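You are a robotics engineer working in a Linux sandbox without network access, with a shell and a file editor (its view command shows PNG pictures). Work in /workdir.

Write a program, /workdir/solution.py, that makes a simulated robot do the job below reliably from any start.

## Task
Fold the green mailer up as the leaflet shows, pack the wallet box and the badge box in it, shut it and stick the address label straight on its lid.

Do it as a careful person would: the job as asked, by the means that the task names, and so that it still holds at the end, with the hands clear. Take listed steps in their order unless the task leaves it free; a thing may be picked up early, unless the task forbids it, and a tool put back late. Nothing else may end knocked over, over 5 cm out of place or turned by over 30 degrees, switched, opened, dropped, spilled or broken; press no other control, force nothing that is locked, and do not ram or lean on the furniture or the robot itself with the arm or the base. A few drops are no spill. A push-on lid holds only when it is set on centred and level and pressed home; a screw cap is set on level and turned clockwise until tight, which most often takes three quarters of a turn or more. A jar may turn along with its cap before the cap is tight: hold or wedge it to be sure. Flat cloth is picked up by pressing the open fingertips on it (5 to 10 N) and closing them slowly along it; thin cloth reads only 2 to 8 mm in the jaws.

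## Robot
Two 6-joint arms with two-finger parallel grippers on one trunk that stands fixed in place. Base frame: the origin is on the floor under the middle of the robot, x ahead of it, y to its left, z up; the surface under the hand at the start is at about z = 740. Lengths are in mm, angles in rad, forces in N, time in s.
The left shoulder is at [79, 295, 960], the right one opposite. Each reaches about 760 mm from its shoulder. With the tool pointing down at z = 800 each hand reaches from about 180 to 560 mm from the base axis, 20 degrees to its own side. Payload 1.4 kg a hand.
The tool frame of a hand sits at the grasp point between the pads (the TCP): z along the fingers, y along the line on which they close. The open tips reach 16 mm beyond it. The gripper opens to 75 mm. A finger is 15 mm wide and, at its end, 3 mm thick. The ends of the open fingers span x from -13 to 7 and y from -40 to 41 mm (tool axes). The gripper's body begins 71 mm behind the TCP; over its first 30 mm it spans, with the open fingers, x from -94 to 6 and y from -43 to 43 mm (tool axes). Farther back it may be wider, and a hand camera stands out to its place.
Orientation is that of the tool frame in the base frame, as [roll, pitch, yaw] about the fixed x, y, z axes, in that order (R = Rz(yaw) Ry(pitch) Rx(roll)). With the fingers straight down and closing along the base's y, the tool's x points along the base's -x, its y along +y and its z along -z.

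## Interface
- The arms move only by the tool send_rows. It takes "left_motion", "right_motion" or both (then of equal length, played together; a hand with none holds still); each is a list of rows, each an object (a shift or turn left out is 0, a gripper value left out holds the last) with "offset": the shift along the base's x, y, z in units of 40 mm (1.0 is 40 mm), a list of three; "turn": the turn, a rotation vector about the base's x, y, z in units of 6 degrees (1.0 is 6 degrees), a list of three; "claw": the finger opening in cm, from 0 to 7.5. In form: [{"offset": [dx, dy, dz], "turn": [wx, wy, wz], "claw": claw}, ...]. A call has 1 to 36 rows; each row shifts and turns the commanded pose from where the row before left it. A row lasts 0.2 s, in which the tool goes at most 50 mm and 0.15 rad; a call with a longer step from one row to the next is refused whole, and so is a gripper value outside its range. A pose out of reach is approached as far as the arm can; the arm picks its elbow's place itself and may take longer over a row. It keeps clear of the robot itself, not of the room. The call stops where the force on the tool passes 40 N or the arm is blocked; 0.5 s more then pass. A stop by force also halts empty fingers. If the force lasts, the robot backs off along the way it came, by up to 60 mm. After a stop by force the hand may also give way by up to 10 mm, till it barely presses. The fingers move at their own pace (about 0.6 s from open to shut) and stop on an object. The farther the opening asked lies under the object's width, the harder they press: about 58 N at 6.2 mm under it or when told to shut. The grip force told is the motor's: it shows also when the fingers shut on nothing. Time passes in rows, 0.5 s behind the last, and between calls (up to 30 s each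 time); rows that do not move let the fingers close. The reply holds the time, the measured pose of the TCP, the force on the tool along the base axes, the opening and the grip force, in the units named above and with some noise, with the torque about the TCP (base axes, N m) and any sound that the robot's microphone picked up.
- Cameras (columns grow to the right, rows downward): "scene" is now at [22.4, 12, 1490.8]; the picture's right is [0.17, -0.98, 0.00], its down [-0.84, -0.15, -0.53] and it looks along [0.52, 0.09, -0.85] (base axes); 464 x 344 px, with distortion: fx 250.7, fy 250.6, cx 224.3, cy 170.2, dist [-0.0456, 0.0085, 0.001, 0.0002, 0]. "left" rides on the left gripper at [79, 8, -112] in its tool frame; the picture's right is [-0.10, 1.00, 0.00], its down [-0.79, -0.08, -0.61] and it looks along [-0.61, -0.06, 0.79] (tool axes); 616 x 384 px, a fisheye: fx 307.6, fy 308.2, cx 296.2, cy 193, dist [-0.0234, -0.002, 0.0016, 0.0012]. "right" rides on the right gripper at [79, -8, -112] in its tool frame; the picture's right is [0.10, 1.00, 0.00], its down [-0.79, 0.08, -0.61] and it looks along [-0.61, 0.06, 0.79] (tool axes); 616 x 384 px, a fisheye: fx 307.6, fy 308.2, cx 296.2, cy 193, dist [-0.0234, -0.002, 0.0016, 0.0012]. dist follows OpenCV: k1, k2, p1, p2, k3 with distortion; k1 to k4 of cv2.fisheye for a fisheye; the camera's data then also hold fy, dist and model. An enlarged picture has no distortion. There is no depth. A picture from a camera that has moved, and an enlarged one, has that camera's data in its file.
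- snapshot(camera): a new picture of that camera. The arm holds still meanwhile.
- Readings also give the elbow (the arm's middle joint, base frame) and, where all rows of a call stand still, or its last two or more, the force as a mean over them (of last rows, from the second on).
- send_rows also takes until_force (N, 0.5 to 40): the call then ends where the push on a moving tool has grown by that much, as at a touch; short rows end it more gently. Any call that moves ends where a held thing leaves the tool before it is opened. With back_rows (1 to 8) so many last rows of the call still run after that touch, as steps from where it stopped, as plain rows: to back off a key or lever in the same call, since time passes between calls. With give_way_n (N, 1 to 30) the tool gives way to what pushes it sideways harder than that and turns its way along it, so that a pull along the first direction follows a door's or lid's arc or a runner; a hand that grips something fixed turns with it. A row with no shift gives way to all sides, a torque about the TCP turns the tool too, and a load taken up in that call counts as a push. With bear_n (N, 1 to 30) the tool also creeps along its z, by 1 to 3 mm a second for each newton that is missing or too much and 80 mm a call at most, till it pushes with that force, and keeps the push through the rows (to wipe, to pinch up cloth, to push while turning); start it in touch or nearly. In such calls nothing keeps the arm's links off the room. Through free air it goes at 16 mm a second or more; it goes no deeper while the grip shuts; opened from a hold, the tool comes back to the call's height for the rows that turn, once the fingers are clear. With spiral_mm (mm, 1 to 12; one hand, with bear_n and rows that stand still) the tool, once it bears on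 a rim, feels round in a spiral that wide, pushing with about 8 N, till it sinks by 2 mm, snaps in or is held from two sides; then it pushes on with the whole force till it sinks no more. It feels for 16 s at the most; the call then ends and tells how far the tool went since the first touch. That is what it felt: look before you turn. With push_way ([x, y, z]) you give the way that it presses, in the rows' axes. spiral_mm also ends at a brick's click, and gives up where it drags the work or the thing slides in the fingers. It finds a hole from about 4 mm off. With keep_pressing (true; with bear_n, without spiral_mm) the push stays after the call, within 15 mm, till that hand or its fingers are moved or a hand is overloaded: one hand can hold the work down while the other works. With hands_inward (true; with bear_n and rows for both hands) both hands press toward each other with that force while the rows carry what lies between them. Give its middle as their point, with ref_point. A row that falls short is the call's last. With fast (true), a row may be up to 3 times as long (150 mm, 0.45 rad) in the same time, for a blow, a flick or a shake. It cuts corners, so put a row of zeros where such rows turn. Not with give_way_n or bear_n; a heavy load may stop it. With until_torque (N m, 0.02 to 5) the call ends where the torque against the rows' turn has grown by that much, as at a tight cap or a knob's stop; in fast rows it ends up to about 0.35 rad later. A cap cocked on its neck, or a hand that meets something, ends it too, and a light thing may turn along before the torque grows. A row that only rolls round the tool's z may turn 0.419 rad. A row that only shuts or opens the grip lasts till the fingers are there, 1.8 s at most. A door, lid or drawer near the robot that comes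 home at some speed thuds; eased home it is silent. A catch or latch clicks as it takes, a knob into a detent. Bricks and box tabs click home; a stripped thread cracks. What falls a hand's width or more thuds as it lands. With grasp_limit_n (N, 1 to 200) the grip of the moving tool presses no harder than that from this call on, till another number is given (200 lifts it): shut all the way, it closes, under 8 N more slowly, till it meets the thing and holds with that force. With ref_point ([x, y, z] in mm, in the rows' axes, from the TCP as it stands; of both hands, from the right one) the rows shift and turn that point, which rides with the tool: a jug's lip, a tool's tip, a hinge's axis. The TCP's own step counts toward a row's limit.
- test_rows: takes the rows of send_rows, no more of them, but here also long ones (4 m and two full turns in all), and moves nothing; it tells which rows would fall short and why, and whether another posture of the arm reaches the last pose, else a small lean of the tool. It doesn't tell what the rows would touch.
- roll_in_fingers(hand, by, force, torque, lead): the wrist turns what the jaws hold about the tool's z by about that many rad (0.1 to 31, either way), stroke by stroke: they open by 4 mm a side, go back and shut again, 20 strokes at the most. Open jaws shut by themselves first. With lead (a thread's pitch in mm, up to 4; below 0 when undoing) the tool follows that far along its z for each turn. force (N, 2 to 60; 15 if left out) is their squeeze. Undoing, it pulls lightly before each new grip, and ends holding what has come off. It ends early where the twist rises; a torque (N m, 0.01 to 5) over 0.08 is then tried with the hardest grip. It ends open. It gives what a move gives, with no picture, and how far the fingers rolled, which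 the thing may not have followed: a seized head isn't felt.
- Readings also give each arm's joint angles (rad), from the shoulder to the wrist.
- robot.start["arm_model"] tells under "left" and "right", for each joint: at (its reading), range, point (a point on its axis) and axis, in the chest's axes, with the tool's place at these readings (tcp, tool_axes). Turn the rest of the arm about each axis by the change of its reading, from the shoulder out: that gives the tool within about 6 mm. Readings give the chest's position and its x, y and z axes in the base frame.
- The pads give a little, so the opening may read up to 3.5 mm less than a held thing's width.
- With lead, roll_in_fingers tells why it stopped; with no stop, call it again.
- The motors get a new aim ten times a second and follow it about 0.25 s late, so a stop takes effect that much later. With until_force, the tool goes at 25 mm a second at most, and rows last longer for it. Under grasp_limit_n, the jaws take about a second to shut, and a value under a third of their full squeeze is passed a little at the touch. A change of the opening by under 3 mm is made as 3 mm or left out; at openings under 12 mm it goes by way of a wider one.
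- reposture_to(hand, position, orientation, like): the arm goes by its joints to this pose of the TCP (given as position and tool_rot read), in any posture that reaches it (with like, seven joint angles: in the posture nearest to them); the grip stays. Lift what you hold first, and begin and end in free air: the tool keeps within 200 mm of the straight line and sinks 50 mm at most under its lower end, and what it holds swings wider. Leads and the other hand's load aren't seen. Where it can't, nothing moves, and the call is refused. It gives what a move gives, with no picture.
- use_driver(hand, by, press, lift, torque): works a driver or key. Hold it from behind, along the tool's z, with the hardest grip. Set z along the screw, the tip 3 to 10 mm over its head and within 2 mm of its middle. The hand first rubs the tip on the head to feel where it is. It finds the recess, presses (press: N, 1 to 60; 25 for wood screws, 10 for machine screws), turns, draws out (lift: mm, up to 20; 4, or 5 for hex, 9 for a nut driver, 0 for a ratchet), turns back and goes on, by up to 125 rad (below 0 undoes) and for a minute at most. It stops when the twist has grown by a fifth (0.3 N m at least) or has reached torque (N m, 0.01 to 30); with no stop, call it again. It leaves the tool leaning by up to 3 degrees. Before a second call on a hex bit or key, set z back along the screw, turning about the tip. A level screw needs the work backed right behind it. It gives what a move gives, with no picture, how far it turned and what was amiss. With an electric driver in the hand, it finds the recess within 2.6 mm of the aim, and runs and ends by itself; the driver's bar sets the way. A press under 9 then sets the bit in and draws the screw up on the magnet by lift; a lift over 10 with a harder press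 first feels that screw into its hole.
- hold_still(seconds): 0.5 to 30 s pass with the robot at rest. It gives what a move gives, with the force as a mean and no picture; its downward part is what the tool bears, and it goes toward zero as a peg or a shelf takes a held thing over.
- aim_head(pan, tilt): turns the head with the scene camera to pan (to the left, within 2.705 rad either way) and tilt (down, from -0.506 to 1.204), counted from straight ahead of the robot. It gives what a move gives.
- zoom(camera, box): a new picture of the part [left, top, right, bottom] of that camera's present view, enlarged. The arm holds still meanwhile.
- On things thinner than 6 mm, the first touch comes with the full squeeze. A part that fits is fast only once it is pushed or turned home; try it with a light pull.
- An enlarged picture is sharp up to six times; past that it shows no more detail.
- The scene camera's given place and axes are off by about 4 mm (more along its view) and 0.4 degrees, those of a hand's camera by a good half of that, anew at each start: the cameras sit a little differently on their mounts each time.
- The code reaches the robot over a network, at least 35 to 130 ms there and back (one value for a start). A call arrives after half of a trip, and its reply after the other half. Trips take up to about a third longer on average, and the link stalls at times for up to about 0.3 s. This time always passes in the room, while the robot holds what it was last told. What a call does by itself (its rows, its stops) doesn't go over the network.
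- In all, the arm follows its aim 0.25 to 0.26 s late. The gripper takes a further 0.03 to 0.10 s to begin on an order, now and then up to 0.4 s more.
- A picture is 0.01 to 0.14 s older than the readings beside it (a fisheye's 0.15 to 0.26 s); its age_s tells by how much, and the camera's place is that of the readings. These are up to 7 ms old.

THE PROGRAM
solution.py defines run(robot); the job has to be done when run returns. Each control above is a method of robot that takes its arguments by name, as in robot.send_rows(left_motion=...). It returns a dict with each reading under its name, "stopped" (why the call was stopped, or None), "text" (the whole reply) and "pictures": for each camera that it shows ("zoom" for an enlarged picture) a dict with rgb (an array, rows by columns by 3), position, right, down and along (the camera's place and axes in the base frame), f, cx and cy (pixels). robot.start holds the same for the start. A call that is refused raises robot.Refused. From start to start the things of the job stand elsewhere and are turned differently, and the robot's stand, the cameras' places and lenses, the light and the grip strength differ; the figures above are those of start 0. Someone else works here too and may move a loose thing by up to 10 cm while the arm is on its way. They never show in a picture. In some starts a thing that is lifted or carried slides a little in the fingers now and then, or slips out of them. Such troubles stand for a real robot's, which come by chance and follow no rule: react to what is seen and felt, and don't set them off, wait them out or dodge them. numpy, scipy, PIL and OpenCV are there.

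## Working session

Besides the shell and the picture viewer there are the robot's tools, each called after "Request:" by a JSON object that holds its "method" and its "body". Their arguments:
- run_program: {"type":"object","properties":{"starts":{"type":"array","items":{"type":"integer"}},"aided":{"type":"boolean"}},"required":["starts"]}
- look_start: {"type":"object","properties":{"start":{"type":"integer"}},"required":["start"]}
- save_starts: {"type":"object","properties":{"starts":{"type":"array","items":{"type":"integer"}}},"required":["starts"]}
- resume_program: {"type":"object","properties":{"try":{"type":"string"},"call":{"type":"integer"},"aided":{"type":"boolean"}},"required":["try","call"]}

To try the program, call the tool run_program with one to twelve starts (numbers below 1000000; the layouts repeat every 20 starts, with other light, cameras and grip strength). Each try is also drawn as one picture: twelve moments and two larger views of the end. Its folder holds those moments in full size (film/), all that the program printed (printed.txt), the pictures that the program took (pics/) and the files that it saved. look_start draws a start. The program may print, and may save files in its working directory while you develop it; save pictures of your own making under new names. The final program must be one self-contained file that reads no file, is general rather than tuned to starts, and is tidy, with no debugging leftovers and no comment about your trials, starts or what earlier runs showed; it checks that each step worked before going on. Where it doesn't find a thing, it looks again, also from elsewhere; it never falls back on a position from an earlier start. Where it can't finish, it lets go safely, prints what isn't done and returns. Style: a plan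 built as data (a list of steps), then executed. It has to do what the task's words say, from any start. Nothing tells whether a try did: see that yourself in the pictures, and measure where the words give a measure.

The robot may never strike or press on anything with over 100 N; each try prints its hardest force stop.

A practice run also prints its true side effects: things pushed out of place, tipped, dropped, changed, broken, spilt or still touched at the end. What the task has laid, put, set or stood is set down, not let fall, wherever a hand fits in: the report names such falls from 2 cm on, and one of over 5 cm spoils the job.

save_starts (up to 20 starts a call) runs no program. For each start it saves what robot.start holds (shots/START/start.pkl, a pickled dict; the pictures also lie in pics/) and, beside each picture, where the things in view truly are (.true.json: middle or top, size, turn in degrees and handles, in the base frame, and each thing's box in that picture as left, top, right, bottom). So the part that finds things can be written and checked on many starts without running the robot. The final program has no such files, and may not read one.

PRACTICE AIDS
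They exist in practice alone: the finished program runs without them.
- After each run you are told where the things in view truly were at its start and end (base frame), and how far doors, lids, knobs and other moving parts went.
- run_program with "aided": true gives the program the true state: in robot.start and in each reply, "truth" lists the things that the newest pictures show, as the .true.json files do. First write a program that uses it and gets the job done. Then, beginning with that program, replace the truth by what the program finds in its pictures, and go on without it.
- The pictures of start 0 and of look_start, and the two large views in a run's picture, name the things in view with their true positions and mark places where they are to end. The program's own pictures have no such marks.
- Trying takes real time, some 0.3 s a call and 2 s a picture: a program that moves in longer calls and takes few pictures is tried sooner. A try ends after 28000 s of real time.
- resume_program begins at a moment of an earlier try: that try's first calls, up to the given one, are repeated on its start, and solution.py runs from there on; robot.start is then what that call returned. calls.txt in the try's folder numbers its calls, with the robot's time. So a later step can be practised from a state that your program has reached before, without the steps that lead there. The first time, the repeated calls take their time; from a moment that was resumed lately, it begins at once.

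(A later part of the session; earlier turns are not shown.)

```bash
cd /workdir; cat tools/cs.py; cat /tmp/bw.py; cat tools/cr.py; python3 tools/cs.py 112 113 120 2>&1 | tail -80
```

```text
# close-side stats: python3 tools/cs.py 099 100
import sys,re,glob
for r in sys.argv[1:]:
  for f in sorted(glob.glob(f'/workdir/runs/{r}_start*/log.txt')):
    st={}; cur=None; rows=[]; seen=set()
    for l in open(f):
        if not l.startswith('SEEN'):
            for k,v in re.findall(r'\b([A-Z]+)=(-?\d+)',l): st[k]=int(v)
        if l.startswith('=='):
            m=re.search(r'close the (\w+)',l); cur=None
            if m and m[1] not in seen: seen.add(m[1]); S=m[1][0].upper(); cur=dict(s=S,go=[],click=None,pre=st.get(S+'IW'),n=l.split()[1]); rows.append(cur)
        if cur is None: continue
        if 'click' in l and cur['click'] is None: cur['click']=len(cur['go'])
        m=re.match(r'(\d+) go (\w) (\S+) m(\S+) f(\S+) w(\d+)',l)
        if m: cur['go'].append(f"{m[3]:>11} m{m[4]:<7} w{m[6]} O{st.get(S+'OW')} T{st.get(S+'WT')} I{st.get(S+'IW')}")
    for c in rows: print(f.split('_start')[1][:3],c['s'],c['n'],'I0=%s'%c['pre'],'|',' | '.join(c['go'][:2]),'| click',c['click'])
import re,glob,sys
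for run in sys.argv[1:]:
  for f in sorted(glob.glob(f'/workdir/runs/{run}_start*/log.txt')):
    st={}; on=False; rows=[]; done=False
    for l in open(f):
        if l[0].isdigit():
            for k,v in re.findall(r' ([A-Z]+)=(-?\d+)',l): st[k]=int(v)
        if l.startswith('=='):
            if on: break
            on='close the left' in l
            if on: rows.append(f"I0={st.get('LIW')} B{st.get('BW')} F{st.get('FW')}")
        elif on and l[0].isdigit():
            w=l.split()
            if w[1]=='bear_' : rows.append(f"| {w[3]} {w[4]} {w[6]} B{st.get('BW')} F{st.get('FW')}"); done=True
            elif w[1]=='go' and done: rows.append(f"| {w[3]} O{st.get('LOW')} T{st.get('LWT')} I{st.get('LIW')} B{st.get('BW')} F{st.get('FW')} e{st.get('LBE')},{st.get('LFE')}"); break
    print(f[-11:-8],' '.join(rows))
import re,sys,glob
for f in sorted(glob.glob(f'/workdir/runs/{sys.argv[1]}_start*/log.txt')):
    st={}; cur=None; out=''
    for l in open(f):
        for k,v in re.findall(r' ([A-Z]+)=(-?\d+)',l) if l[0].isdigit() else []: st[k]=int(v)
        if l.startswith('=='):
            if cur: print(f[-11:-8],cur[0],out,'=>',st.get(cur[0]))
            m=re.search(r'crease the (.*?) t\d',l); out=''
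            cur=m and sys.argv[2] in m[1] and {'front wall':('FW',),'left wing':('LLW',),'left inner wall':('LIW','LWT'),'right inner wall':('RIW','RWT')}[m[1]]
        elif cur and l[0].isdigit():
            w=l.split(); wd=next(x for x in w if re.fullmatch(r'w-?\d+',x))[1:]
            if w[1]=='catch': out+=(w[2] if not out else '')+' '+wd
            if w[1]=='roll_' and int(wd)<70: out+=f" R{wd}({'+'.join(str(st.get(k)) for k in cur)})"
602 L 350 I0=15 |  -75,-10,58 m7,0,-1  w55 O91 T45 I32 |  -78,-13,28 m5,3,5   w40 O88 T96 I32 | click 3
602 R 391 I0=18 |     72,2,56 m-5,-2,0 w56 O90 T52 I32 |    76,-2,31 m-3,2,2  w40 O88 T98 I30 | click 3
603 L 342 I0=9 |   -71,-6,54 m3,-4,2  w56 O92 T58 I23 |  -75,-12,38 m2,2,-5  w40 O90 T70 I22 | click 3
603 R 390 I0=15 |     70,6,49 m-2,4,7  w56 O87 T61 I30 |     78,6,27 m-5,4,6  w39 O90 T99 I27 | click 3
604 L 359 I0=19 |  -72,-10,54 m4,0,2   w56 O91 T50 I37 |  -77,-12,29 m4,2,3   w40 O90 T98 I30 | click 3
604 R 418 I0=15 |     69,7,57 m-1,3,0  w56 O89 T54 I30 |     75,4,29 m-2,6,4  w40 O88 T98 I29 | click 2
605 L 332 I0=14 |  -71,-11,53 m4,1,4   w56 O89 T61 I29 |  -75,-13,28 m2,3,5   w43 O88 T97 I34 | click 2
605 R 372 I0=18 |   69,-14,49 m-2,4,7  w56 O87 T58 I37 |   75,-15,29 m-2,5,4  w40 O88 T98 I30 | click 3
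606 L 300 I0=6 |  -71,-10,53 m3,0,3   w55 O90 T66 I20 |  -75,-12,30 m2,2,3   w40 O90 T99 I25 | click 3
606 R 349 I0=16 |   70,-13,50 m-2,3,6  w56 O87 T59 I33 |   77,-13,27 m-4,3,6  w40 O90 T98 I27 | click 3
607 L 301 I0=14 |    -73,1,54 m6,-1,2  w56 O94 T50 I29 |   -75,-3,30 m2,3,3   w40 O89 T98 I30 | click 3
607 R 358 I0=14 |     69,0,54 m-2,0,2  w55 O89 T58 I27 |    77,-1,29 m-4,1,3  w40 O88 T98 I29 | click 2
608 L 304 I0=13 |   -73,-9,54 m5,-1,2  w56 O93 T50 I27 |  -75,-13,28 m2,3,5   w40 O89 T93 I35 | click 3
608 R 352 I0=14 |    70,-2,50 m-2,2,6  w56 O89 T61 I27 |    75,-3,28 m-2,3,5  w40 O89 T98 I27 | click 3
610 L 267 I0=12 |  -69,-13,52 m2,3,4   w56 O89 T59 I31 |  -75,-14,31 m2,4,1   w40 O89 T98 I33 | click 2
610 R 319 I0=15 |    69,-2,52 m-2,2,5  w56 O90 T57 I30 |    72,-1,27 m0,1,6   w41 O88 T98 I31 | click 2
611 L 284 I0=14 |   -73,-9,52 m6,-1,4  w56 O94 T52 I31 |  -75,-13,26 m3,3,7   w43 O89 T98 I29 | click 3
611 R 329 I0=16 |    69,-2,50 m-2,2,6  w56 O87 T58 I33 |    75,-2,27 m-3,2,5  w41 O89 T98 I29 | click 2
612 L 350 I0=23 |  -68,-16,52 m0,6,4   w56 O86 T17 I82 |  -75,-14,29 m2,4,4   w40 O84 T18 I113 | click None
615 L 325 I0=18 |  -74,-12,54 m6,2,2   w56 O92 T47 I34 |  -77,-13,25 m4,3,8   w43 O88 T96 I33 | click 3
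615 R 380 I0=23 |   68,-13,50 m0,3,6   w56 O87 T46 I53 |   74,-15,30 m-1,5,3  w40 O88 T98 I34 | click 2
700 L 342 I0=14 |    -72,0,51 m4,0,5   w55 O91 T53 I33 |   -75,-2,29 m2,2,4   w40 O89 T88 I39 | click 3
700 R 408 I0=18 |   68,-15,46 m0,5,10  w56 O86 T63 I38 |   75,-14,30 m-2,4,3  w41 O88 T98 I29 | click 2
701 L 293 I0=10 |   -72,-2,53 m4,2,3   w56 O95 T60 I22 |   -75,-6,31 m2,6,2   w40 O89 T95 I36 | click 3
701 R 372 I0=12 |   71,-16,45 m-3,6,11 w56 O84 T74 I27 |   76,-11,30 m-3,1,3  w39 O90 T98 I26 | click 3
702 L 361 I0=10 |  -75,-12,52 m8,2,4   w56 O91 T57 I25 |  -78,-15,25 m5,5,7   w41 O89 T97 I29 | click 3
702 R 405 I0=16 |   69,-13,53 m-2,3,3  w56 O87 T59 I32 |   76,-15,31 m-3,5,1  w40 O89 T98 I28 | click 2
703 L 340 I0=8 |    -69,3,54 m1,-3,2  w56 O94 T58 I24 |   -73,-1,33 m0,1,0   w41 O89 T75 I52 | click None
704 L 457 I0=7 |    -72,0,53 m4,0,3   w56 O94 T57 I20 |   -75,-5,25 m2,5,7   w41 O89 T98 I28 | click 3
704 R 502 I0=16 |   66,-15,48 m1,5,8   w56 O88 T61 I33 |   74,-17,26 m-1,7,6  w42 O88 T98 I29 | click 3
705 L 349 I0=15 |   -70,-9,55 m2,-1,1  w56 O92 T52 I32 |  -73,-14,31 m0,4,2   w42 O90 T87 I40 | click 2
705 R 391 I0=13 |   68,-15,46 m-1,5,10 w56 O87 T70 I29 |   74,-16,30 m-1,6,3  w40 O90 T99 I26 | click 2
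709 L 390 I0=12 |  -67,-16,52 m0,6,4   w56 O88 T62 I28 |  -78,-16,25 m5,6,8   w41 O89 T97 I31 | click 2
709 R 450 I0=10 |   69,-13,48 m-1,3,8  w56 O87 T71 I27 |   75,-13,31 m-2,3,2  w40 O88 T98 I29 | click 2
710 L 283 I0=13 |   -68,-9,52 m1,-1,4  w56 O92 T56 I29 |  -75,-14,28 m2,4,4   w41 O89 T98 I29 | click 2
710 R 334 I0=14 |    69,-1,52 m-1,1,4  w56 O90 T57 I29 |    76,-3,28 m-4,3,4  w41 O88 T98 I29 | click 2
711 L 327 I0=16 |  -68,-12,51 m1,2,5   w56 O88 T59 I36 |  -75,-14,27 m2,4,6   w43 O90 T96 I30 | click 2
711 R 369 I0=15 |    70,-3,50 m-3,3,6  w56 O88 T61 I30 |    76,-2,28 m-4,2,4  w41 O88 T98 I29 | click 3
712 L 288 I0=15 |  -68,-12,50 m1,2,6   w56 O88 T60 I35 |  -74,-14,30 m1,4,3   w41 O89 T93 I35 | click 3
712 R 336 I0=12 |   70,-14,50 m-2,4,6  w56 O88 T65 I30 |   76,-15,32 m-3,5,1  w41 O89 T98 I28 | click 2
715 L 299 I0=9 |   -71,-9,54 m4,-1,2  w56 O92 T58 I24 |   -76,-9,39 m3,-1,-6 w42 O90 T69 I22 | click None
715 R 403 I0=14 |   71,-10,51 m-4,0,5  w56 O87 T65 I28 |   74,-14,29 m-1,4,4  w40 O88 T98 I29 | click 2
719 L 350 I0=12 |  -72,-10,55 m4,0,1   w55 O94 T53 I26 |  -77,-13,30 m4,3,3   w40 O89 T98 I27 | click 3
719 R 417 I0=18 |    104,4,57 m-37,-14,-1 w58 O90 T9 I20 |    97,-8,19 m0,0,0   w38 O55 T9 I20 | click None
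800 L 314 I0=11 |    -72,0,54 m4,0,2   w56 O95 T54 I26 |   -75,-1,31 m3,1,2   w40 O89 T98 I27 | click 2
800 R 362 I0=17 |   67,-15,46 m1,5,10  w56 O87 T69 I35 |   76,-14,32 m-3,4,1  w41 O88 T98 I29 | click 2
802 L 361 I0=11 |  -70,-10,52 m3,0,4   w56 O90 T60 I26 |  -76,-12,25 m4,2,8   w41 O89 T88 I38 | click 2
802 R 406 I0=17 |    69,-4,50 m-2,4,7  w56 O86 T64 I34 |    75,-3,32 m-2,3,1  w40 O90 T99 I28 | click 2
805 L 371 I0=13 |  -69,-13,53 m2,3,3   w56 O86 T62 I32 |  -72,-13,30 m-1,3,3  w40 O88 T97 I32 | click 2
805 R 413 I0=7 |   69,-16,48 m-1,6,8  w56 O87 T76 I18 |   73,-16,29 m0,6,4   w40 O90 T99 I26 | click 3
806 L 330 I0=11 |  -73,-11,53 m5,1,3   w56 O92 T54 I29 |  -76,-15,28 m4,5,5   w40 O89 T93 I34 | click 3
806 R 373 I0=18 |   71,-10,52 m-4,0,4  w55 O90 T47 I37 |   78,-14,23 m-5,4,10 w41 O88 T98 I30 | click 3
808 L 308 I0=12 |  -69,-12,54 m1,2,2   w56 O86 T59 I31 |  -76,-12,29 m3,2,3   w40 O89 T97 I33 | click 2
808 R 349 I0=19 |     71,0,54 m-3,0,2  w56 O89 T42 I39 |    75,-6,24 m-2,6,9  w42 O87 T93 I35 | click 3
813 L 400 I0=11 |  -70,-12,53 m2,2,3   w56 O91 T56 I27 |  -77,-15,26 m4,5,7   w41 O90 T97 I29 | click 2
813 R 442 I0=16 |   71,-13,51 m-3,3,5  w56 O84 T68 I32 |   75,-10,33 m-2,0,0  w40 O88 T98 I29 | click 2
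815 L 276 I0=14 |   -72,-9,52 m5,-1,4  w56 O91 T56 I29 |  -78,-11,25 m5,1,7   w42 O89 T95 I35 | click 3
815 R 317 I0=14 |   69,-14,49 m-1,4,7  w56 O87 T69 I30 |   73,-15,24 m0,5,9   w47 O88 T98 I32 | click 2
816 L 284 I0=16 |  -71,-11,52 m4,1,4   w56 O91 T52 I35 |  -74,-11,27 m1,1,6   w40 O88 T98 I31 | click 2
816 R 365 I0=16 |   69,-14,52 m-1,4,4  w56 O89 T60 I34 |   75,-17,28 m-2,7,5  w40 O88 T98 I29 | click 3
817 L 333 I0=10 |  -71,-13,51 m3,3,5   w55 O87 T66 I26 |  -77,-13,38 m5,3,-5  w43 O90 T70 I21 | click None
818 L 327 I0=14 |  -74,-10,55 m6,0,1   w56 O92 T48 I31 |  -76,-14,29 m3,4,4   w40 O89 T93 I35 | click 3
818 R 368 I0=11 |   71,-11,52 m-3,1,4  w56 O89 T63 I25 |   75,-13,30 m-2,3,3  w40 O88 T98 I28 | click 3
819 L 352 I0=12 |    -74,3,55 m6,-3,1  w55 O94 T48 I28 |    -77,0,29 m5,0,4   w41 O89 T87 I40 | click 3
819 R 422 I0=14 |   66,-16,46 m1,6,10  w56 O88 T63 I32 |   75,-17,27 m-2,7,6  w40 O90 T98 I27 | click 3
```

```bash
cd /workdir; python3 tools/cr.py 120 inner 2>&1 | tail -60; cat dev/b_blank.py
```

```text
800 LIW l 59 55 R46(1+0) 48 66 R44(0+1) 62 62 R59(27+6) => 11
800 RIW r 44 60 55 R51(24+0) 55 56 R54(37+0) => 17
802 LIW l 45 61 60 R60(14+8) 56 54 R54(27+0) => 11
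802 RIW r 44 45 56 56 R55(23+0) 66 65 R57(34+5) => 17
805 LIW l 46 63 63 R62(11+11) 60 60 R57(18+3) 56 55 R53(34+0) => 12
805 RIW r 59 53 R45(1+0) 67 67 R63(20+12) => 7
806 LIW l 66 64 R63(11+11) 56 55 R52(30+0) => 10
806 RIW r 44 46 55 55 R54(22+0) 64 61 R53(39+0) => 18
808 LIW l 60 60 R60(14+7) 44 59 59 R52(31+0) => 12
808 RIW r 44 60 56 R55(21+0) 62 59 R55(39+2) => 19
813 LIW l 46 66 66 R62(12+11) 62 62 R59(14+6) 55 55 R54(28+0) => 11
813 RIW r 44 62 62 R59(16+6) 59 56 R55(35+0) => 16
815 LIW l 45 60 60 R59(15+7) 54 51 R49(29+0) 60 63 R58(31+7) => 14
815 RIW r 44 62 62 R58(16+6) 55 55 R54(32+0) => 14
816 LIW l 45 64 60 R59(16+7) 63 59 R54(35+0) => 16
816 RIW r 44 49 60 R59(14+6) 60 60 R56(20+1) 59 56 R44(3+-2) 52 54 R46(2+-2) => 5
816 RIW r 57 56 R53(28+0) 60 59 R56(36+2) => 16
817 LIW l 45 64 64 R63(12+11) 59 59 R58(24+7) => 10
818 LIW l 67 67 R64(11+11) 60 60 R59(18+3) 55 55 R54(32+0) => 14
818 RIW r 45 57 56 R55(21+0) 65 61 R60(27+12) => 11
819 LIW l 66 66 R62(11+10) 59 55 R54(28+0) => 12
819 RIW r 45 60 59 R58(15+7) 45 50 55 R49(28+-1) 54 64 R51(34+-1) => 14


# ---------------------------------------------------------------- the flat blank

# The mailer's frame lies on the table under the middle of its base: x to the right, y toward the lid.
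HALF_OUTLINE = [(10.5, -110.3), (80.3, -110.3), (80.3, -108.5), (102.5, -107), (127.3, -92.7), (127.3, -58),
                (124, -54.5), (124, -52.7), (143, -52.7), (143, -48.7), (206, -45.7), (206, 45.7), (143, 48.7),
                (143, 52.7), (124, 52.7), (124, 54.5), (127.3, 58), (127.3, 92.7), (102.5, 106.7), (80.3, 108.3),
                (80.3, 110.3), (72.5, 113), (85, 116), (97, 124), (110, 138), (121.7, 155), (121.7, 185.3),
                (72.5, 202.7), (72.5, 210), (67.5, 210), (67.5, 242), (66, 249.7), (61.6, 256.1), (55.2, 260.5),
                (47.5, 262)]
NOTCH = [(-7.4, -102.9), (0, -99.8), (7.4, -102.9)]
OUTLINE = np.array(HALF_OUTLINE + [(-x, y) for x, y in HALF_OUTLINE[::-1]] + NOTCH)
CARD, WALL = 3.0, 61.0


def rim(outline, step=4.0, z=CARD):
    """Points along an anticlockwise outline, and the outward direction at each."""
    points, outward = [], []
    for a, b in zip(outline, np.roll(outline, -1, 0)):
        length = np.linalg.norm(b - a)
        if length > 6:
            for t in np.linspace(2, length - 2, int(length / step)) / length:
                points.append([*(a + t * (b - a)), z])
                outward.append([(b - a)[1] / length, (a - b)[0] / length, 0])
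    return np.array(points), np.array(outward)


def card_and_table(view):
    """Soft masks of green card and of bare table."""
    image = view.colours()
    green = np.nan_to_num(greenness(image), nan=0.03)
    masks = green > 0.05, (green < 0.015) & (np.nan_to_num(image.sum(-1)) > 150)
    return [cv2.GaussianBlur(m.astype(np.float32), (0, 0), 1.5) for m in masks]


def spot_blank(view):
    """The rough pose of the flat blank, by sliding and turning its shape over the green on the table."""
    cell = 4.0
    xs, ys = np.arange(-100, 1000, cell), np.arange(-750, 750, cell)
    green = greenness(view.from_above(pose((0, 0, TABLE)), xs, ys))
    votes = np.where(green > 0.05, 1.0, np.where(green < 0.0, -0.7, 0.0)).astype(np.float32)
    best = (0.0, None)
    for yaw in range(-180, 180, 3):
        shape = np.zeros((151, 151), np.uint8)
        corners = OUTLINE @ flat(0, 0, yaw)[:2, :2].T / cell + 75
        cv2.fillPoly(shape, [np.round(corners).astype(np.int32)], 1)
        stamp = shape - 0.7 * (cv2.dilate(shape, np.ones((7, 7))) - shape)
        _, score, _, (col, row) = cv2.minMaxLoc(cv2.matchTemplate(votes, stamp.astype(np.float32), cv2.TM_CCORR))
        if score / shape.sum() > best[0]:
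            best = (score / shape.sum(), flat(xs[col + 75], ys[row + 75], yaw))
    return best[1] if best[0] > 0.55 else None


def across(view, camera, points, outward):
    """Where rim points fall in a picture, and the outward direction across the rim there."""
    at = view.project(points, camera)
    along = view.project(points + np.cross((0, 0, 1), outward), camera) - at
    normal = np.column_stack([along[:, 1], -along[:, 0]]) / (np.linalg.norm(along, axis=1)[:, None] + 1e-9)
    return at, normal * np.sign(((view.project(points + outward, camera) - at) * normal).sum(1))[:, None]


def sight_blank(view, blank, slop):
    """The camera's pose in the flat blank's frame and its covariance, from the blank's outline.

    slop is how far (degrees) the camera may point from where the view has it."""
    points, outward = rim(OUTLINE)
    card, table = card_and_table(view)
    image = view.colours()
    shade = np.ascontiguousarray(image[..., 1] - image[..., 0])
    guess = inv(blank) @ view.pose

    def agreement(camera):
        inner = sample(card, view.project((points - 5 * outward)[None, ::3], camera))
        return np.nansum(inner * sample(table, view.project((points + 5 * outward)[None, ::3], camera)))

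    turns = np.radians(np.arange(-slop, slop + 0.1, 1.0))
    camera = max((guess @ pose(rot=from_vector((a, b, c))) for a in turns for b in turns for c in turns[::2]),
                 key=agreement)
    trust = np.diag([0.003] * 3 + [100] * 3)
    for reach in (14, 10, 7, 5, 3, 3, 3):
        at, normal = across(view, camera, points, outward)
        offsets = np.arange(-reach - 3, reach + 3.01, 0.25)
        lines = at[:, None] + offsets[None, :, None] * normal[:, None]
        profile = sample(shade, lines)
        fall = np.nan_to_num(profile[:, 8:-16] - profile[:, 16:-8])
        fall *= (sample(card, lines)[:, :-24] > 0.6) & (sample(table, lines)[:, 24:] > 0.6)
        peak = fall.argmax(1)
        found = (fall.max(1) > 6) & (peak > 0) & (peak < fall.shape[1] - 1)
        seen = offsets[12:-12][peak]
        probes = np.diag([0.1] * 3 + [0.0005] * 3)
        jac = np.column_stack([((view.project(points, nudged(camera, d)) - at) * normal).sum(1) / d.max()
                               for d in probes])
        step = np.zeros(6)
        for _ in range(8):
            weights = found / (1 + ((seen - jac @ step) / (reach / 5)) ** 2)
            information = jac.T @ (jac * weights[:, None]) + trust
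            step = np.linalg.solve(information, jac.T @ (weights * seen) - trust @ gap(guess, camera))
        camera = nudged(camera, step)
    agreeing = found & (np.abs(seen - jac @ step) < 1.2)
    if agreeing.sum() < 70 or agreeing.sum() < 0.7 * found.sum():
        return None
    return camera, np.linalg.inv(information) * 1.5


def level(t):
    """The pose on the table that is nearest to t."""
    return flat(t[0, 3], t[1, 3], yaw_of(t))


class Calibration:
    """Finds the arms' joint errors, the cameras' mounts and the blank's pose from sightings of the blank."""

    WOBBLE = np.radians([0.1, 0.1, 0.05, 0.18, 0.13, 0.18])

    def __init__(self, rig, blank):
        self.rig, self.blank, self.sightings = rig, blank, []
        self.first_seen = np.r_[blank[:2, 3], yaw_of(blank), TABLE]

    def add(self, side, view):
        arm = self.rig.arms[side]
        first = sum(s[0] is arm for s in self.sightings) < 2
        sighting = sight_blank(view, self.blank, 8 if first else 3)
        if sighting is not None:
            self.sightings.append((arm, arm.q.copy(), arm.slack.copy(), *sighting))
            self.solve()
        return sighting is not None

    def solve(self):
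        arms = list(self.rig.arms.values())
        size = len(Arm.USUAL)
        usual = np.r_[Arm.USUAL, Arm.USUAL, self.first_seen]
        spread = np.r_[Arm.SPREAD, Arm.SPREAD, 4, 4, 0.3, 0.2]
        x = usual.copy()

        def camera(x, arm, q, slack):
            errors = x[size * arms.index(arm):][:size]
            return inv(flat(*x[-4:])) @ arm.true_tool(q, slack, errors) @ arm.lens(errors)

        for _ in range(3):
            information, pull = np.diag(spread ** -2.0), (usual - x) / spread**2
            for arm, q, slack, seen, covariance in self.sightings:
                now, jac = camera(x, arm, q, slack), np.zeros((6, len(x)))
                own = size * arms.index(arm)
                for i in [*range(own, own + size), -4, -3, -2, -1]:
                    probe = np.eye(len(x))[i] * spread[i] * 0.01
                    jac[:, i] = gap(now, camera(x + probe, arm, q, slack)) / probe[i]
                wobble = jac[:, own:own + 6] * self.WOBBLE
                weight = np.linalg.inv(covariance + wobble @ wobble.T + np.diag([0.2] * 3 + [1e-6] * 3))
                information += jac.T @ weight @ jac
                pull += jac.T @ weight @ gap(now, seen)
            x += np.linalg.solve(information, pull)
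        self.blank = flat(*x[-4:])
        for i, arm in enumerate(arms):
            arm.errors = x[size * i:][:size]
            arm.restart()
```

```bash
cd /workdir; cat dev/dbg.py; cat tools/cl.sh; tools/cl.sh 120_start817 'close the left' | head -50
```

```text
# ---------------------------------------------------------------- development only
import sys, pickle, time, traceback
np.set_printoptions(precision=1, suppress=True, linewidth=200)
LOG = open('log.txt', 'w', buffering=1)
def log(*a):
    LOG.write(' '.join(map(str, a)) + '\n')
class Spy:
    def __init__(s, robot, calls=0):
        s._r = robot; s.start = robot.start; s.Refused = robot.Refused; s.calls = calls; s.truth = {}; s.last = {}
        s.eat(robot.start)
    def eat(s, r):
        for t in r.get('truth') or []: s.truth[t['name'].replace('green mailer ', '')] = dict(t, call=s.calls)
        s.last = r
    def __getattr__(s, name):
        f = getattr(s._r, name)
        def g(**kw):
            r = f(**kw); s.calls += 1; s.eat(r)
            extra = [l for l in r['text'].split('\n') if any(w in l for w in ('sound', 'heard', 'click', 'reach', 'stopped', 'thud', 'left the'))]
            if extra: log('   !', s.calls, extra)
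            return r
        return g
    def angles(s):
        short = lambda n: ''.join(w[0] for w in n.split()).upper() if n != 'left outer wall' or True else n
        out = ' '.join(f"{short(n)}={t['now']:.1f}" for n, t in sorted(s.truth.items()) if 'now' in t and t['call'] == s.calls and abs(t['now']) > 0.3)
        m = s.truth.get('green mailer')
        return out + (f" M={m['centre']} {m['yaw']} t{m['tilt']}" if m else '')
def state(rig, side, tag='', frame=None):
    a = rig.arms[side]; F = np.eye(4) if frame is None else inv(frame); R = F[:3, :3]
    log(f'[{rig.robot.calls}]', tag, side[0], 'tip', carry(F, a.tip()), 'miss', R @ a.miss(), 'push', R @ a.push(), f'w{a.width:.0f}', rig.robot.angles())
import types
_m = types.ModuleType('sol'); sys.modules['sol'] = _m
def _register():
    for k, v in list(globals().items()):
        if isinstance(v, type) and v.__module__ in (__name__, 'sol', 'builtins') and k not in ('Spy',) and not k.startswith('_'):
            try: v.__module__ = 'sol'; setattr(_m, k, v)
            except TypeError: pass
def save(name, **things):
    _register()
    rig = things['rig']; robot = rig.robot; rig.robot = None
    pickle.dump(dict(things, calls=robot.calls), open(name + '.pkl', 'wb')); rig.robot = robot
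def restore(robot, path):
    _register()
    d = pickle.load(open('/workdir/runs/' + path + '.pkl', 'rb'))
    d['rig'].robot = Spy(robot, d['calls'])
    return d
def keep(view, name):
    cv2.imwrite(name + '.png', view.rgb[:, :, ::-1])
    pickle.dump({k: v for k, v in view.__dict__.items()}, open(name + '.view', 'wb'))
def _push(self):
    wound = self.wound - np.clip(self.wound, -self.lag[0], self.lag[1]) * 0.9
    tool, points, axes = self.chain(self.q)
    levers = np.cross(axes, carry(tool, TIP) - points)
    return np.linalg.lstsq(levers / self.STIFFNESS[:, None], wound, rcond=None)[0]
Arm.push = _push
#!/bin/bash
# first attempt at a step: tools/cl.sh 100_start210 'close the left' [nth]
awk -v k="$2" -v n="${3:-1}" '/^==/{if(on)exit; if(index($0,k)&&++c==n)on=1} on' /workdir/runs/$1/log.txt | sed -e 's/  */ /g' -e 's/\[ /[/g' -e 's/\.0\b//g' -e 's/\.\([] ]\)/\1/g' -e 's/ the / /g' | cut -c1-${W:-170}
== 333 close left side t0 cpu193
 need close left side 0.55
335 bear r 30,-28,-1 m-5,8,7 f-1,0,-20 w0 FW=82 LBE=76 M=[402,18,741]-90
338 go l -71,-13,51 m3,3,5 f0,0,0 w55 BW=74 FW=77 LBE=90 LFE=88 LIW=26 LLW=-5 LOW=87 LWT=66
 need stand walls up 0.76
341 settl r 70,1,79 m0,1,4 f0,0,1 w58 LBE=88 LIW=25 M=[402,17,741]-90 RLW=-1
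342 settl r 69,2,83 m1,0,0 f1,0,1 w58 
343 bear_ r 75,-3,47 m-7,7,6 f-4,3,-13 w21 FW=92 LBE=89 LFE=89 LWT=67 RFE=77
344 go l -77,-13,38 m5,3,-5 f9,3,-27 w43 LIW=21 LOW=90 LWT=70 RBE=77
348 go l -61,3,73 m-11,-13,-40 f6,3,-29 w38 LBE=88 LIW=13 LLW=-5 LOW=84 LWT=82 M=[414,15,741]-97 RBE=82 RFE=79
352 go l -62,2,73 m-11,-12,-40 f6,4,-30 w39 LBE=87 LIW=19 LOW=79 LWT=81 M=[415,15,741]-97 RBE=83 RFE=80
356 go l -61,0,73 m-12,-10,-40 f6,4,-30 w38 FW=92 LIW=22 LOW=78 LWT=80 M=[421,15,741]-101 RBE=85 RFE=79
357 go l -112,-11,84 m2,1,1 f0,0,0 w58 BW=86 LIW=13 LOW=43 LWT=49 M=[421,15,741]-100 RBE=86 RFE=80
359 clear r 102,5,82 m0,-3,-3 f1,0,1 w21 BW=80 FW=82 L=-0 LBE=76 RBE=76 RFE=74 RIW=0
SEEN LOW=44 LWT=105(49) LIW=87(13) [430 9] -101 [421, 15, 741] -100 fit 4,8
```

```bash
cd /workdir; cat dev/x_dev.py | head -135; python3 /tmp/bw.py 112 113 120
```

```text
FINE=[False]
_move=Rig.move
def _logged(rig,paths,step=30.0,slips=0,**o):
    o['slips']=slips
    fr=sys._getframe(1); tag=fr.f_code.co_name
    n=len(next(iter(paths.values())))
    groups=[{s:p[i:i+1] for s,p in paths.items()} for i in range(n)] if FINE[0] and tag not in('travel','press','let_go') else [paths]
    for g in groups:
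        try: _move(rig,g,step,**o)
        finally:
            for s in g:
                if tag not in('travel','let_go','press') or np.linalg.norm(rig.arms[s].miss())>9: brief(rig,s,tag)
Rig.move=_logged
_last=['']
def brief(rig,side,tag):
    a=rig.arms[side]; F=inv(HANDS[0].mailer.place) if HANDS else np.eye(4); R=F[:3,:3]; I=lambda v:','.join(str(int(round(x))) for x in v)
    now=set(re.sub(r'\.\d','',rig.robot.angles()).replace(', ',',').replace('] ',']').split()); d=' '.join(sorted(now-set(_last[0]))); _last[0]=now
    log(rig.robot.calls,tag[:5],side[0],I(carry(F,a.tip())),'m'+I(R@a.miss()),'f'+I(R@a.push()),f'w{a.width:.0f}',d)
import re
HANDS=[]
_need=Hands.need
def need(h,score,what):
    if type(h) is Hands: log('  need',what,round(float(score),2))
    _need(h,score,what)
Hands.need=need
TN={n:n for n in PANELS}|{'flap':'tuck flap','left wing':'left lid wing','right wing':'right lid wing'}
short=lambda n:''.join(w[0] for w in n.split()).upper()
PICS=[]
_best=Fit.best
def best(f,shifts):
    r=_best(f,shifts); PICS.append((f.view,r[0],r[1])); return r
Fit.best=best
def seen(h,tag,c0,m=None):
    R=h.rig.robot; t=R.truth
    tr={n:t[TN[n]]['now'] for n in PANELS if 'now' in t.get(TN[n],{}) and t[TN[n]]['call']>c0}
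    m=t.get('green mailer',{})
    old=getattr(h,'_ang',{}); h._ang=dict(h.mailer.angles)
    log(tag,' '.join(f"{short(n)}={a:.0f}"+(f"({tr[n]:.0f})" if n in tr and abs(tr[n]-a)>3 else '' if n in tr else '?') for n,a in h.mailer.angles.items() if abs(a-old.get(n,0))>3 or abs(tr.get(n,a)-a)>10),h.mailer.place[:2,3].round(),round(yaw_of(h.mailer.place)),m.get('centre'),m.get('yaw'),'fit',','.join(f'{p[1]*1000:.0f}' for p in PICS))
    if PICS:
        v=PICS[-1][0]; v.mailer=(h.mailer.place,h.mailer.angles); keep(v,f'{R.calls:03d}{tag}')
    PICS.clear()
def wrap_look(f,tag):
    def g(h,*a):
        c0=h.rig.robot.calls
        try: f(h,*a)
        finally: seen(h,tag,c0)
    return g
look=wrap_look(look,'SEEN'); look_at_lid=wrap_look(look_at_lid,'LID')
def off(h,name,place,per=180):
    t=h.rig.robot.truth.get(name)
    log('AT',name,place[:2,3].round(),round(yaw_of(place)),t and (place[:2,3]-t['centre'][:2]).round(),t and round(wrap(yaw_of(place)-t['yaw'],per),1),t and t['tilt'])
_fb=find_box
def find_box(h,n): _fb(h,n); off(h,n,h.things[n].frame)
_fl=find_label
def find_label(h): _fl(h); off(h,'address label',h.label,360)
_co=come_over
def come_over(h,n,tool,claw):
    if type(h) is not Hands: return _co(h,n,tool,claw)
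    c=h.rig.robot.calls; _l=h.rig.look
    def lk(cam): v=_l(cam); keep(v,f'{c:03d}over'); return v
    h.rig.look=lk
    try: d=_co(h,n,tool,claw)
    finally: del h.rig.look
    log('  over',gap(h.things[n].frame,d@h.things[n].frame)*[1,1,1,57,57,57]); return d
_match=match
def match(view,votes,corners,guess):
    r=_match(view,votes,corners,guess); fr=sys._getframe(1)
    if fr.f_code.co_name=='aim_label':
        L=fr.f_locals; R=L['rig'].robot; t=R.truth.get('address label'); M=R.truth.get('green mailer'); keep(view,f'{R.calls:03d}aim')
        log('  AIM',R.calls,L['view'].camera,'fit',round(L['misfit'],3),'share',round(r[1],2),'seen',carry(inv(L['mailer'].place),r[0][:3,3]),round(wrap(yaw_of(r[0])-yaw_of(L['mailer'].place),180),1),
            'true',*((carry(inv(flat(*M['centre'][:2],M['yaw'])),t['centre']),round(wrap(t['yaw']-M['yaw'],180),1),t['tilt'],R.calls-t['call'],'M',M['centre'],M['yaw'],L['mailer'].place[:2,3],round(yaw_of(L['mailer'].place),1)) if t and M else ()))
    return r
_drag=drag
def drag(h,goal):
    if type(h) is Hands: log('  DRAG to',goal[:2,3].round(),round(yaw_of(goal)))
    _drag(h,goal)
_attempt=attempt
STOP=[None]; PLAN=[]
def attempt(h,step):
    R=h.rig.robot
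    if STOP[0] and STOP[0] in step.what: raise Trouble('STOP')
    if h.mailer is not None: HANDS[:]=[h]; h.left_groups=len(PLAN); save(f'{R.calls:03d}',rig=h.rig,hands=h)
    log('==',R.calls,step.what,f"t{R.last.get('clock',0):.0f} cpu{time.process_time():.0f}")
    ok=_attempt(h,step)
    if step.what.startswith('find'): log('edges',h.near,h.left,'leaflet',h.things['leaflet'].frame[:2,3],round(yaw_of(h.things['leaflet'].frame))); keep(h.rig.scene,'scene')
    if 'pack' in step.what or 'label' in step.what:
        n='address label' if 'label' in step.what else step.act[1]; t=R.truth.get(n); M=R.truth.get('green mailer')
        if t and M: log('  IN',n,carry(inv(flat(*M['centre'][:2],M['yaw'])),t['centre']),wrap(t['yaw']-M['yaw'],180),t['tilt'],t['foot_top_z'])
    return ok
def print(*a): log('PRINT',*a); sys.stdout.write(' '.join(map(str,a))[:150]+'\n')
def go(robot,path=None,stop=None,fine=False,first=None,pre=None):
    STOP[0]=stop; FINE[0]=fine; PLAN[:]=make_plan()
    h=resume(robot,path) if path else Hands(Rig(Spy(robot)))
    if path: del PLAN[:-h.left_groups]
    while first and first not in PLAN[0][0].what: del PLAN[0][0]
    if pre: pre(h)
    try: execute(h,PLAN); print('DONE')
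    except (Trouble,robot.Refused) as t: h.clear(); print('STOPPED',t)
    except Exception as e: log(traceback.format_exc()); print('CRASH',repr(e))
    h.left_groups=len(PLAN); save(f'{h.rig.robot.calls:03d}x',rig=h.rig,hands=h)
    if PLAN: away(h)
def store(h,name): save(name,rig=h.rig,hands=h)
def resume(robot,path):
    d=restore(robot,path); rig=d['rig']
    for s,a in rig.arms.items():
        if not hasattr(a,'wanted'):
            j=a.chain(np.zeros(6))[1]; a.shoulder=np.r_[j[0,:2],j[1,2]]; a.wanted=np.zeros(3); a.claw=a.width
    for s,a in rig.arms.items(): a.shunned=getattr(a,'shunned',[]); a.adrift=getattr(a,'adrift',False); a.posture=list(robot.start[s+'_joint angles'])
    if not hasattr(rig,'head_error'):
        P=inv(rig.scene_error)@rig.scene.pose; rig.scene.told=P; rig.scene.camera='scene'; rig.head_error=inv(P)@rig.scene.pose; rig.pan=0
    h=d.get('hands') or Hands(rig,Mailer(d['blank'])); HANDS[:]=[h]
    h.latched=getattr(h,'latched',set(n for s in SIDES if h.mailer.angles[s+' outer wall']>80 for n in (*closed_side(s),'front wall','back wall'))); h.mailer=h.mailer.folded(dict.fromkeys(h.latched,89)); h.room=AMPLE; h.pinch=getattr(h,'pinch',None); h.stuck=getattr(h,'stuck',None); h.floor=getattr(h,'floor',CARD); h.near=getattr(h,'near',290); h.left=getattr(h,'left',594)
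    h.things={n:Solid(s.name,s.frame,s.outline,s.low,s.high) for n,s in h.things.items()}; h.mailer=Mailer(h.mailer.place,h.mailer.angles)
    return h
def true_things(h):
    t=h.rig.robot.truth
    for n in ('wallet box','badge box','label feeder'):
        if n in t: x=t[n]; h.things[n]=block(n,flat(*x['centre'][:2],x['yaw']),x['size'])
def shot(h,name,side=None,pts=None):
    m=h.mailer; pts=carry(m.place,[(-110,-70,0),(-110,70,90),(110,70,0),(110,-70,90)] if pts is None else pts)
    keep(h.rig.zoom(h.rig.scene,pts),name+'_s'); log('  shot',name,h.rig.robot.angles())
    if side: keep(h.rig.look(side),name+'_h')
def variant():
    import fcntl
    with open('/workdir/dev/variant.txt','r+') as f:
        fcntl.flock(f,fcntl.LOCK_EX); w=f.read().split(); f.seek(0); f.truncate(); f.write(' '.join(w[1:] or w))
    log('VARIANT',w[0]); return w[0]
def away(h):
    h.rig.robot.aim_head(pan=2.5,tilt=-0.4)
602 I0=15 B80 F92 | 74,-1,49 m-7,5,4 w21 B75 F77 | -78,-13,28 O88 T96 I32 B75 F91 e89,89
603 I0=9 B77 F92 | 75,-4,44 m-8,8,9 w22 B69 F75 | -75,-12,38 O90 T70 I22 B69 F75 e89,89
604 I0=19 B80 F83 | 73,-1,47 m-6,5,6 w23 B75 F78 | -77,-12,29 O90 T98 I30 B75 F89 e89,89
605 I0=14 B80 F92 | 86,-3,43 m-12,7,8 w21 B76 F78 | -75,-13,28 O88 T97 I34 B76 F91 e89,89
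606 I0=6 B80 F92 | 83,-3,44 m-9,7,8 w23 B75 F77 | -75,-12,30 O90 T99 I25 B75 F77 e90,90
607 I0=14 B76 F92 | 73,0,48 m-6,4,5 w20 B69 F73 | -75,-3,30 O89 T98 I30 B69 F73 e89,89
608 I0=13 B76 F92 | 76,-1,45 m-8,5,8 w22 B68 F74 | -75,-13,28 O89 T93 I35 B68 F91 e89,89
609 
610 I0=12 B79 F92 | 75,-1,47 m-8,5,6 w21 B70 F74 | -75,-14,31 O89 T98 I33 B70 F91 e89,89
611 I0=14 B76 F92 | 75,-1,47 m-7,5,6 w20 B70 F74 | -75,-13,26 O89 T98 I29 B70 F91 e89,89
612 I0=23 B78 F92 | 75,-1,46 m-8,5,7 w20 B72 F76 | -75,-14,29 O84 T18 I113 B72 F88 e88,88
615 I0=18 B78 F92 | 79,-3,48 m-4,7,4 w21 B73 F76 | -77,-13,25 O88 T96 I33 B73 F85 e89,89
700 I0=14 B80 F92 | 72,1,50 m-5,3,3 w21 B73 F76 | -75,-2,29 O89 T88 I39 B73 F76 e89,89
701 I0=10 B77 F92 | 69,0,47 m-2,4,6 w21 B67 F73 | -75,-6,31 O89 T95 I36 B67 F73 e89,89
702 I0=10 B81 F92 | 70,0,51 m-3,4,2 w21 B75 F78 | -78,-15,25 O89 T97 I29 B75 F86 e89,89
703 I0=8 B73 F92 | 75,1,46 m-7,3,7 w20 B66 F72 | -73,-1,33 O89 T75 I52 B66 F72 e89,94
704 I0=7 B70 F92 | 75,0,44 m-8,4,9 w20 B65 F75 | -75,-5,25 O89 T98 I28 B65 F75 e89,89
705 I0=15 B81 F79 | 74,-1,47 m-7,5,6 w20 B74 F75 | -73,-14,31 O90 T87 I40 B74 F75 e89,89
709 I0=12 B76 F92 | 76,-2,50 m-9,6,3 w24 B69 F86 | -78,-16,25 O89 T97 I31 B69 F85 e89,89
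710 I0=13 B80 F92 | 72,-4,48 m-5,8,5 w23 B70 F69 | -75,-14,28 O89 T98 I29 B70 F88 e89,89
711 I0=16 B80 F92 | 73,-2,48 m-6,6,5 w21 B75 F92 | -75,-14,27 O90 T96 I30 B75 F88 e89,90
712 I0=15 B79 F80 | 73,1,51 m-5,3,2 w23 B74 F70 | -74,-14,30 O89 T93 I35 B74 F70 e89,89
715 I0=9 B80 F91 | 74,-2,47 m-7,6,6 w22 B75 F76 | -76,-9,39 O90 T69 I22 B75 F76 e89,89
719 I0=12 B76 F92 | 73,-1,48 m-5,5,5 w22 B70 F73 | -77,-13,30 O89 T98 I27 B70 F91 e89,89
800 I0=11 B76 F92 | 72,0,50 m-5,4,3 w20 B68 F69 | -75,-1,31 O89 T98 I27 B68 F69 e89,89
802 I0=11 B69 F92 | 71,-1,51 m-4,5,2 w23 B67 F79 | -76,-12,25 O89 T88 I38 B67 F86 e90,89
803 
805 I0=13 B80 F92 | 73,-1,46 m-6,5,7 w20 B76 F76 | -72,-13,30 O88 T97 I32 B76 F85 e89,89
806 I0=11 B80 F92 | 83,0,42 m-9,4,9 w22 B73 F75 | -76,-15,28 O89 T93 I34 B73 F91 e89,89
808 I0=12 B77 F92 | 75,-3,44 m-8,7,9 w21 B73 F75 | -76,-12,29 O89 T97 I33 B73 F91 e89,89
813 I0=11 B80 F84 | 96,6,25 m-22,-2,27 w22 B73 F78 | -77,-15,26 O90 T97 I29 B73 F85 e89,89
815 I0=14 B79 F92 | 75,-3,49 m-7,7,4 w22 B75 F76 | -78,-11,25 O89 T95 I35 B75 F91 e89,89
816 I0=16 B80 F92 | 75,-1,47 m-8,5,6 w21 B73 F74 | -74,-11,27 O88 T98 I31 B73 F86 e89,89
817 I0=10 B80 F92 | 75,-3,47 m-7,7,6 w21 B74 F92 | -77,-13,38 O90 T70 I21 B74 F92 e89,89
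818 I0=14 B80 F92 | 75,-4,47 m-8,8,6 w22 B71 F77 | -76,-14,29 O89 T93 I35 B71 F91 e89,89
819 I0=12 B80 F92 | 76,-5,45 m-9,9,8 w22 B72 F72 | -77,0,29 O89 T87 I40 B72 F72 e89,89
```

```bash
cd /workdir; sed -n 1,125p dev/c_model.py; ls runs/120_start817 | head -80; cat tools/ck.py
```

```text
# ---------------------------------------------------------------- the mailer in space

def mailer_panels():
    """Each panel's parent, outline on the flat blank, and a point on and the way across its crease."""
    def box(x0, x1, y0, y1):
        return [(x0, y0), (x1, y0), (x1, y1), (x0, y1)]

    panels = {
        "base": (None, box(-83.1, 83.1, -51.5, 51.5), (0, 0), (0, 1)),
        "front wall": ("base", box(-80, 80, -110.3, -51.5), (0, -51.5), (0, -1)),
        "back wall": ("base", box(-80, 80, 51.5, 111), (0, 51.5), (0, 1)),
        "lid": ("back wall", box(-72, 72, 111, 210.5), (0, 111), (0, 1)),
        "flap": ("lid", [(-67.5, 210.5), (67.5, 210.5), (67.5, 248), (61, 258), (50, 262), (-50, 262), (-61, 258),
                         (-67.5, 248)], (0, 210.5), (0, 1))}
    ear = [(79.8, 54.5), (127.3, 55.5), (127.3, 92.7), (102.5, 107), (79.8, 108.4)]
    right_half = {
        "front ear": ("front wall", [(x, -y) for x, y in ear[::-1]], (79.8, -80)),
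        "back ear": ("back wall", ear, (79.8, 80)),
        "outer wall": ("base", box(83.1, 142.3, -52.7, 52.7), (83.1, 0)),
        "wall top": ("outer wall", box(142.3, 149.1, -50, 50), (142.3, 0)),
        "inner wall": ("wall top", [(149.1, -48.5), (206, -45.7), (206, 45.7), (149.1, 48.5)], (149.1, 0)),
        "wing": ("lid", [(71.5, 113), (86, 116), (100, 126), (121.7, 155), (121.7, 185.3), (71.5, 203)], (71.5, 160))}
    for side, way in (("left", -1), ("right", 1)):
        for name, (parent, outline, (x, y)) in right_half.items():
            panels[f"{side} {name}"] = (parent if parent in panels else f"{side} {parent}",
                                        [(way * a, b) for a, b in outline[::way]], (way * x, y), (way, 0))
    return {name: (parent, np.array(outline, float), np.array([*at, CARD / 2]), np.array([*out, 0.0]))
            for name, (parent, outline, at, out) in panels.items()}


PANELS = mailer_panels()
WAY = {"left": -1, "right": 1}


class Solid:
    """A convex outline with a thickness: from low to high along the z of its frame."""

    def __init__(self, name, frame, outline, low, high):
        self.name, self.frame, self.outline, self.low, self.high = name, frame, np.array(outline, float), low, high
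        edges = np.roll(self.outline, -1, 0) - self.outline
        normals = np.c_[unit(edges[:, ::-1] * (1, -1)), np.zeros(len(edges))]
        planes = np.vstack([normals, UP]) @ frame[:3, :3].T
        offsets = np.r_[(normals[:, :2] * self.outline).sum(1), (low + high) / 2] + planes @ frame[:3, 3]
        self.planes, self.offsets = planes.astype(np.float32), offsets.astype(np.float32)[:, None]

    def corners(self):
        return carry(self.frame, [(x, y, z) for z in (self.low, self.high) for x, y in self.outline])

    def distance(self, points):
        """How far points lie outside it (roughly, near its corners)."""
        d = self.planes @ np.reshape(points, (-1, 3)).T - self.offsets
        aside, over = d[:-1].max(0), np.abs(d[-1]) - (self.high - self.low) / 2
        outside = np.sqrt(np.maximum(aside, 0) ** 2 + np.maximum(over, 0) ** 2)
        return (outside + np.minimum(np.maximum(aside, over), 0)).reshape(np.shape(points)[:-1])


def block(name, frame, size, low=0.0):
    x, y = size[0] / 2, size[1] / 2
    return Solid(name, frame, [(-x, -y), (x, -y), (x, y), (-x, y)], low, size[2])


class Mailer:
    """Where the mailer lies and how far (degrees) each crease is folded."""

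    def __init__(self, place, angles=None):
        self.place, self.angles = place, {name: 0.0 for name in PANELS} | (angles or {})
        self.frames = {None: place}
        for name, (parent, _, at, out) in PANELS.items():
            self.frames[name] = self.frames[parent] @ about(at, np.cross(out, UP), self.angles[name])

    def folded(self, angles):
        return Mailer(self.place, self.angles | angles)

    def moved(self, place):
        return Mailer(place, self.angles)

    def at(self, panel, x, y, z=CARD / 2):
        """Where a point of the flat blank is now."""
        return carry(self.frames[panel], (x, y, z))

    def way(self, direction, panel="base"):
        return np.asarray(direction, float) @ self.frames[panel][:3, :3].T

    def solids(self):
        return [Solid(name, self.frames[name], outline, 0, CARD) for name, (_, outline, _, _) in PANELS.items()]


# ---------------------------------------------------------------- keeping clear

def hand_balls():
    """Balls (x, y, z, radius) in the tool frame that fill one shut finger, and those that fill the rest of a hand."""
    finger = []
    for z in (15, 8, 0, -9, -20, -32, -45):
        radius = np.interp(z, (-45, -5, 16), (11, 3, 1.25))
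        low, high = np.interp(z, (-45, -20, 16), (-70, -38, -4)) + 1.4 * radius, 7 - radius
        finger += [(x, radius, z, radius) for x in np.linspace(low, high, int((high - low) / 14) + 2)]
    body = [(x, y, -72, 17) for x in (-9, -44, -78) for y in (-28, 0, 28)]
    body += [(-44, 0, -105, 31), (-44, 0, -135, 31), (-44, 0, -166, 36), (8, 0, -122, 10), (32, 0, -122, 10),
             (56, 0, -122, 10), (84, 0, -121, 22)]
    return np.array(finger), np.array(body, float)


FINGER, BODY = hand_balls()
FINGERS = 2 * len(FINGER)
ARM_RADII = np.array([35, 40, 36, 36, 38, 48, 42, 42])
RADII = np.r_[FINGER[:, 3], FINGER[:, 3], BODY[:, 3], ARM_RADII]
# The gap wanted around each ball: small near the fingertips, which are meant to touch things.
WANTED = np.r_[np.tile(0.2 * np.linalg.norm(FINGER[:, :3] - TIP, axis=1), 2).clip(0, 10),
               [12] * len(BODY), [15] * len(ARM_RADII)]
# Toward the other arm the robot wants more room around each wrist motor.
SHY = RADII + 22 * (np.arange(len(RADII)) == FINGERS + len(BODY))
TOP = block("table", pose(), (4000, 4000, TABLE))
ROBOT = [block("robot", pose((0, 0, 0)), (312, 860, 905))] + \
        [block("robot", pose((60, y, 0)), (90, 90, 1000), low=880) for y in (-300, 300)]
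COARSE = np.r_[0:FINGERS:3, FINGERS:len(RADII)]
AMPLE = 1.5


def balls(arm, tools, width):
    """The middles of the balls that fill an arm, for tool poses and an opening."""
    own = np.vstack([(FINGER[:, :3] + (0, width / 2, 0)) * (1, way, 1) for way in (1, -1)] + [BODY[:, :3]])
    root, elbow, knuckle, _, motor = np.moveaxis(arm.forward(arm.solve(tools)[0])[1], -2, 0)
    links = [motor] + [knuckle + (elbow - knuckle) * t for t in np.linspace(0, 1, 5)]
042.pkl
042over.png
042over.view
055SEEN.png
055SEEN.view
059.pkl
059over.png
059over.view
068SEEN.png
068SEEN.view
072.pkl
092.pkl
092SEEN.png
092SEEN.view
124.pkl
124SEEN.png
124SEEN.view
135SEEN.png
135SEEN.view
146SEEN.png
146SEEN.view
157.pkl
157SEEN.png
157SEEN.view
171SEEN.png
171SEEN.view
183SEEN.png
183SEEN.view
194.pkl
194SEEN.png
194SEEN.view
205.pkl
205SEEN.png
205SEEN.view
215.pkl
215SEEN.png
215SEEN.view
229SEEN.png
229SEEN.view
239.pkl
239SEEN.png
239SEEN.view
249.pkl
249SEEN.png
249SEEN.view
263SEEN.png
263SEEN.view
273.pkl
273SEEN.png
273SEEN.view
292.pkl
292SEEN.png
292SEEN.view
306SEEN.png
306SEEN.view
320SEEN.png
320SEEN.view
326.pkl
326SEEN.png
326SEEN.view
333.pkl
333SEEN.png
333SEEN.view
361.pkl
361SEEN.png
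361SEEN.view
372.pkl
372SEEN.png
372SEEN.view
386SEEN.png
386SEEN.view
400SEEN.png
400SEEN.view
410.pkl
410SEEN.png
410SEEN.view
416.pkl
416SEEN.png
416SEEN.view
431SEEN.png
# offline look at a checkpoint: python3 tools/ck.py RUN_startK/NNN 'code'
import sys
_a=sys.argv[1:]; sys.argv=[0,'']
exec(open('/workdir/tools/dry2.py').read())
class _R:
    start=st; calls=0; Refused=Exception
def load(path):
    global rig
    import __main__
    d=restore(_R(),path); rig=d["rig"]; [setattr(a,"shunned",[]) for a in rig.arms.values()]; return d['hands']
h=load(_a[0]); exec(_a[1])
```

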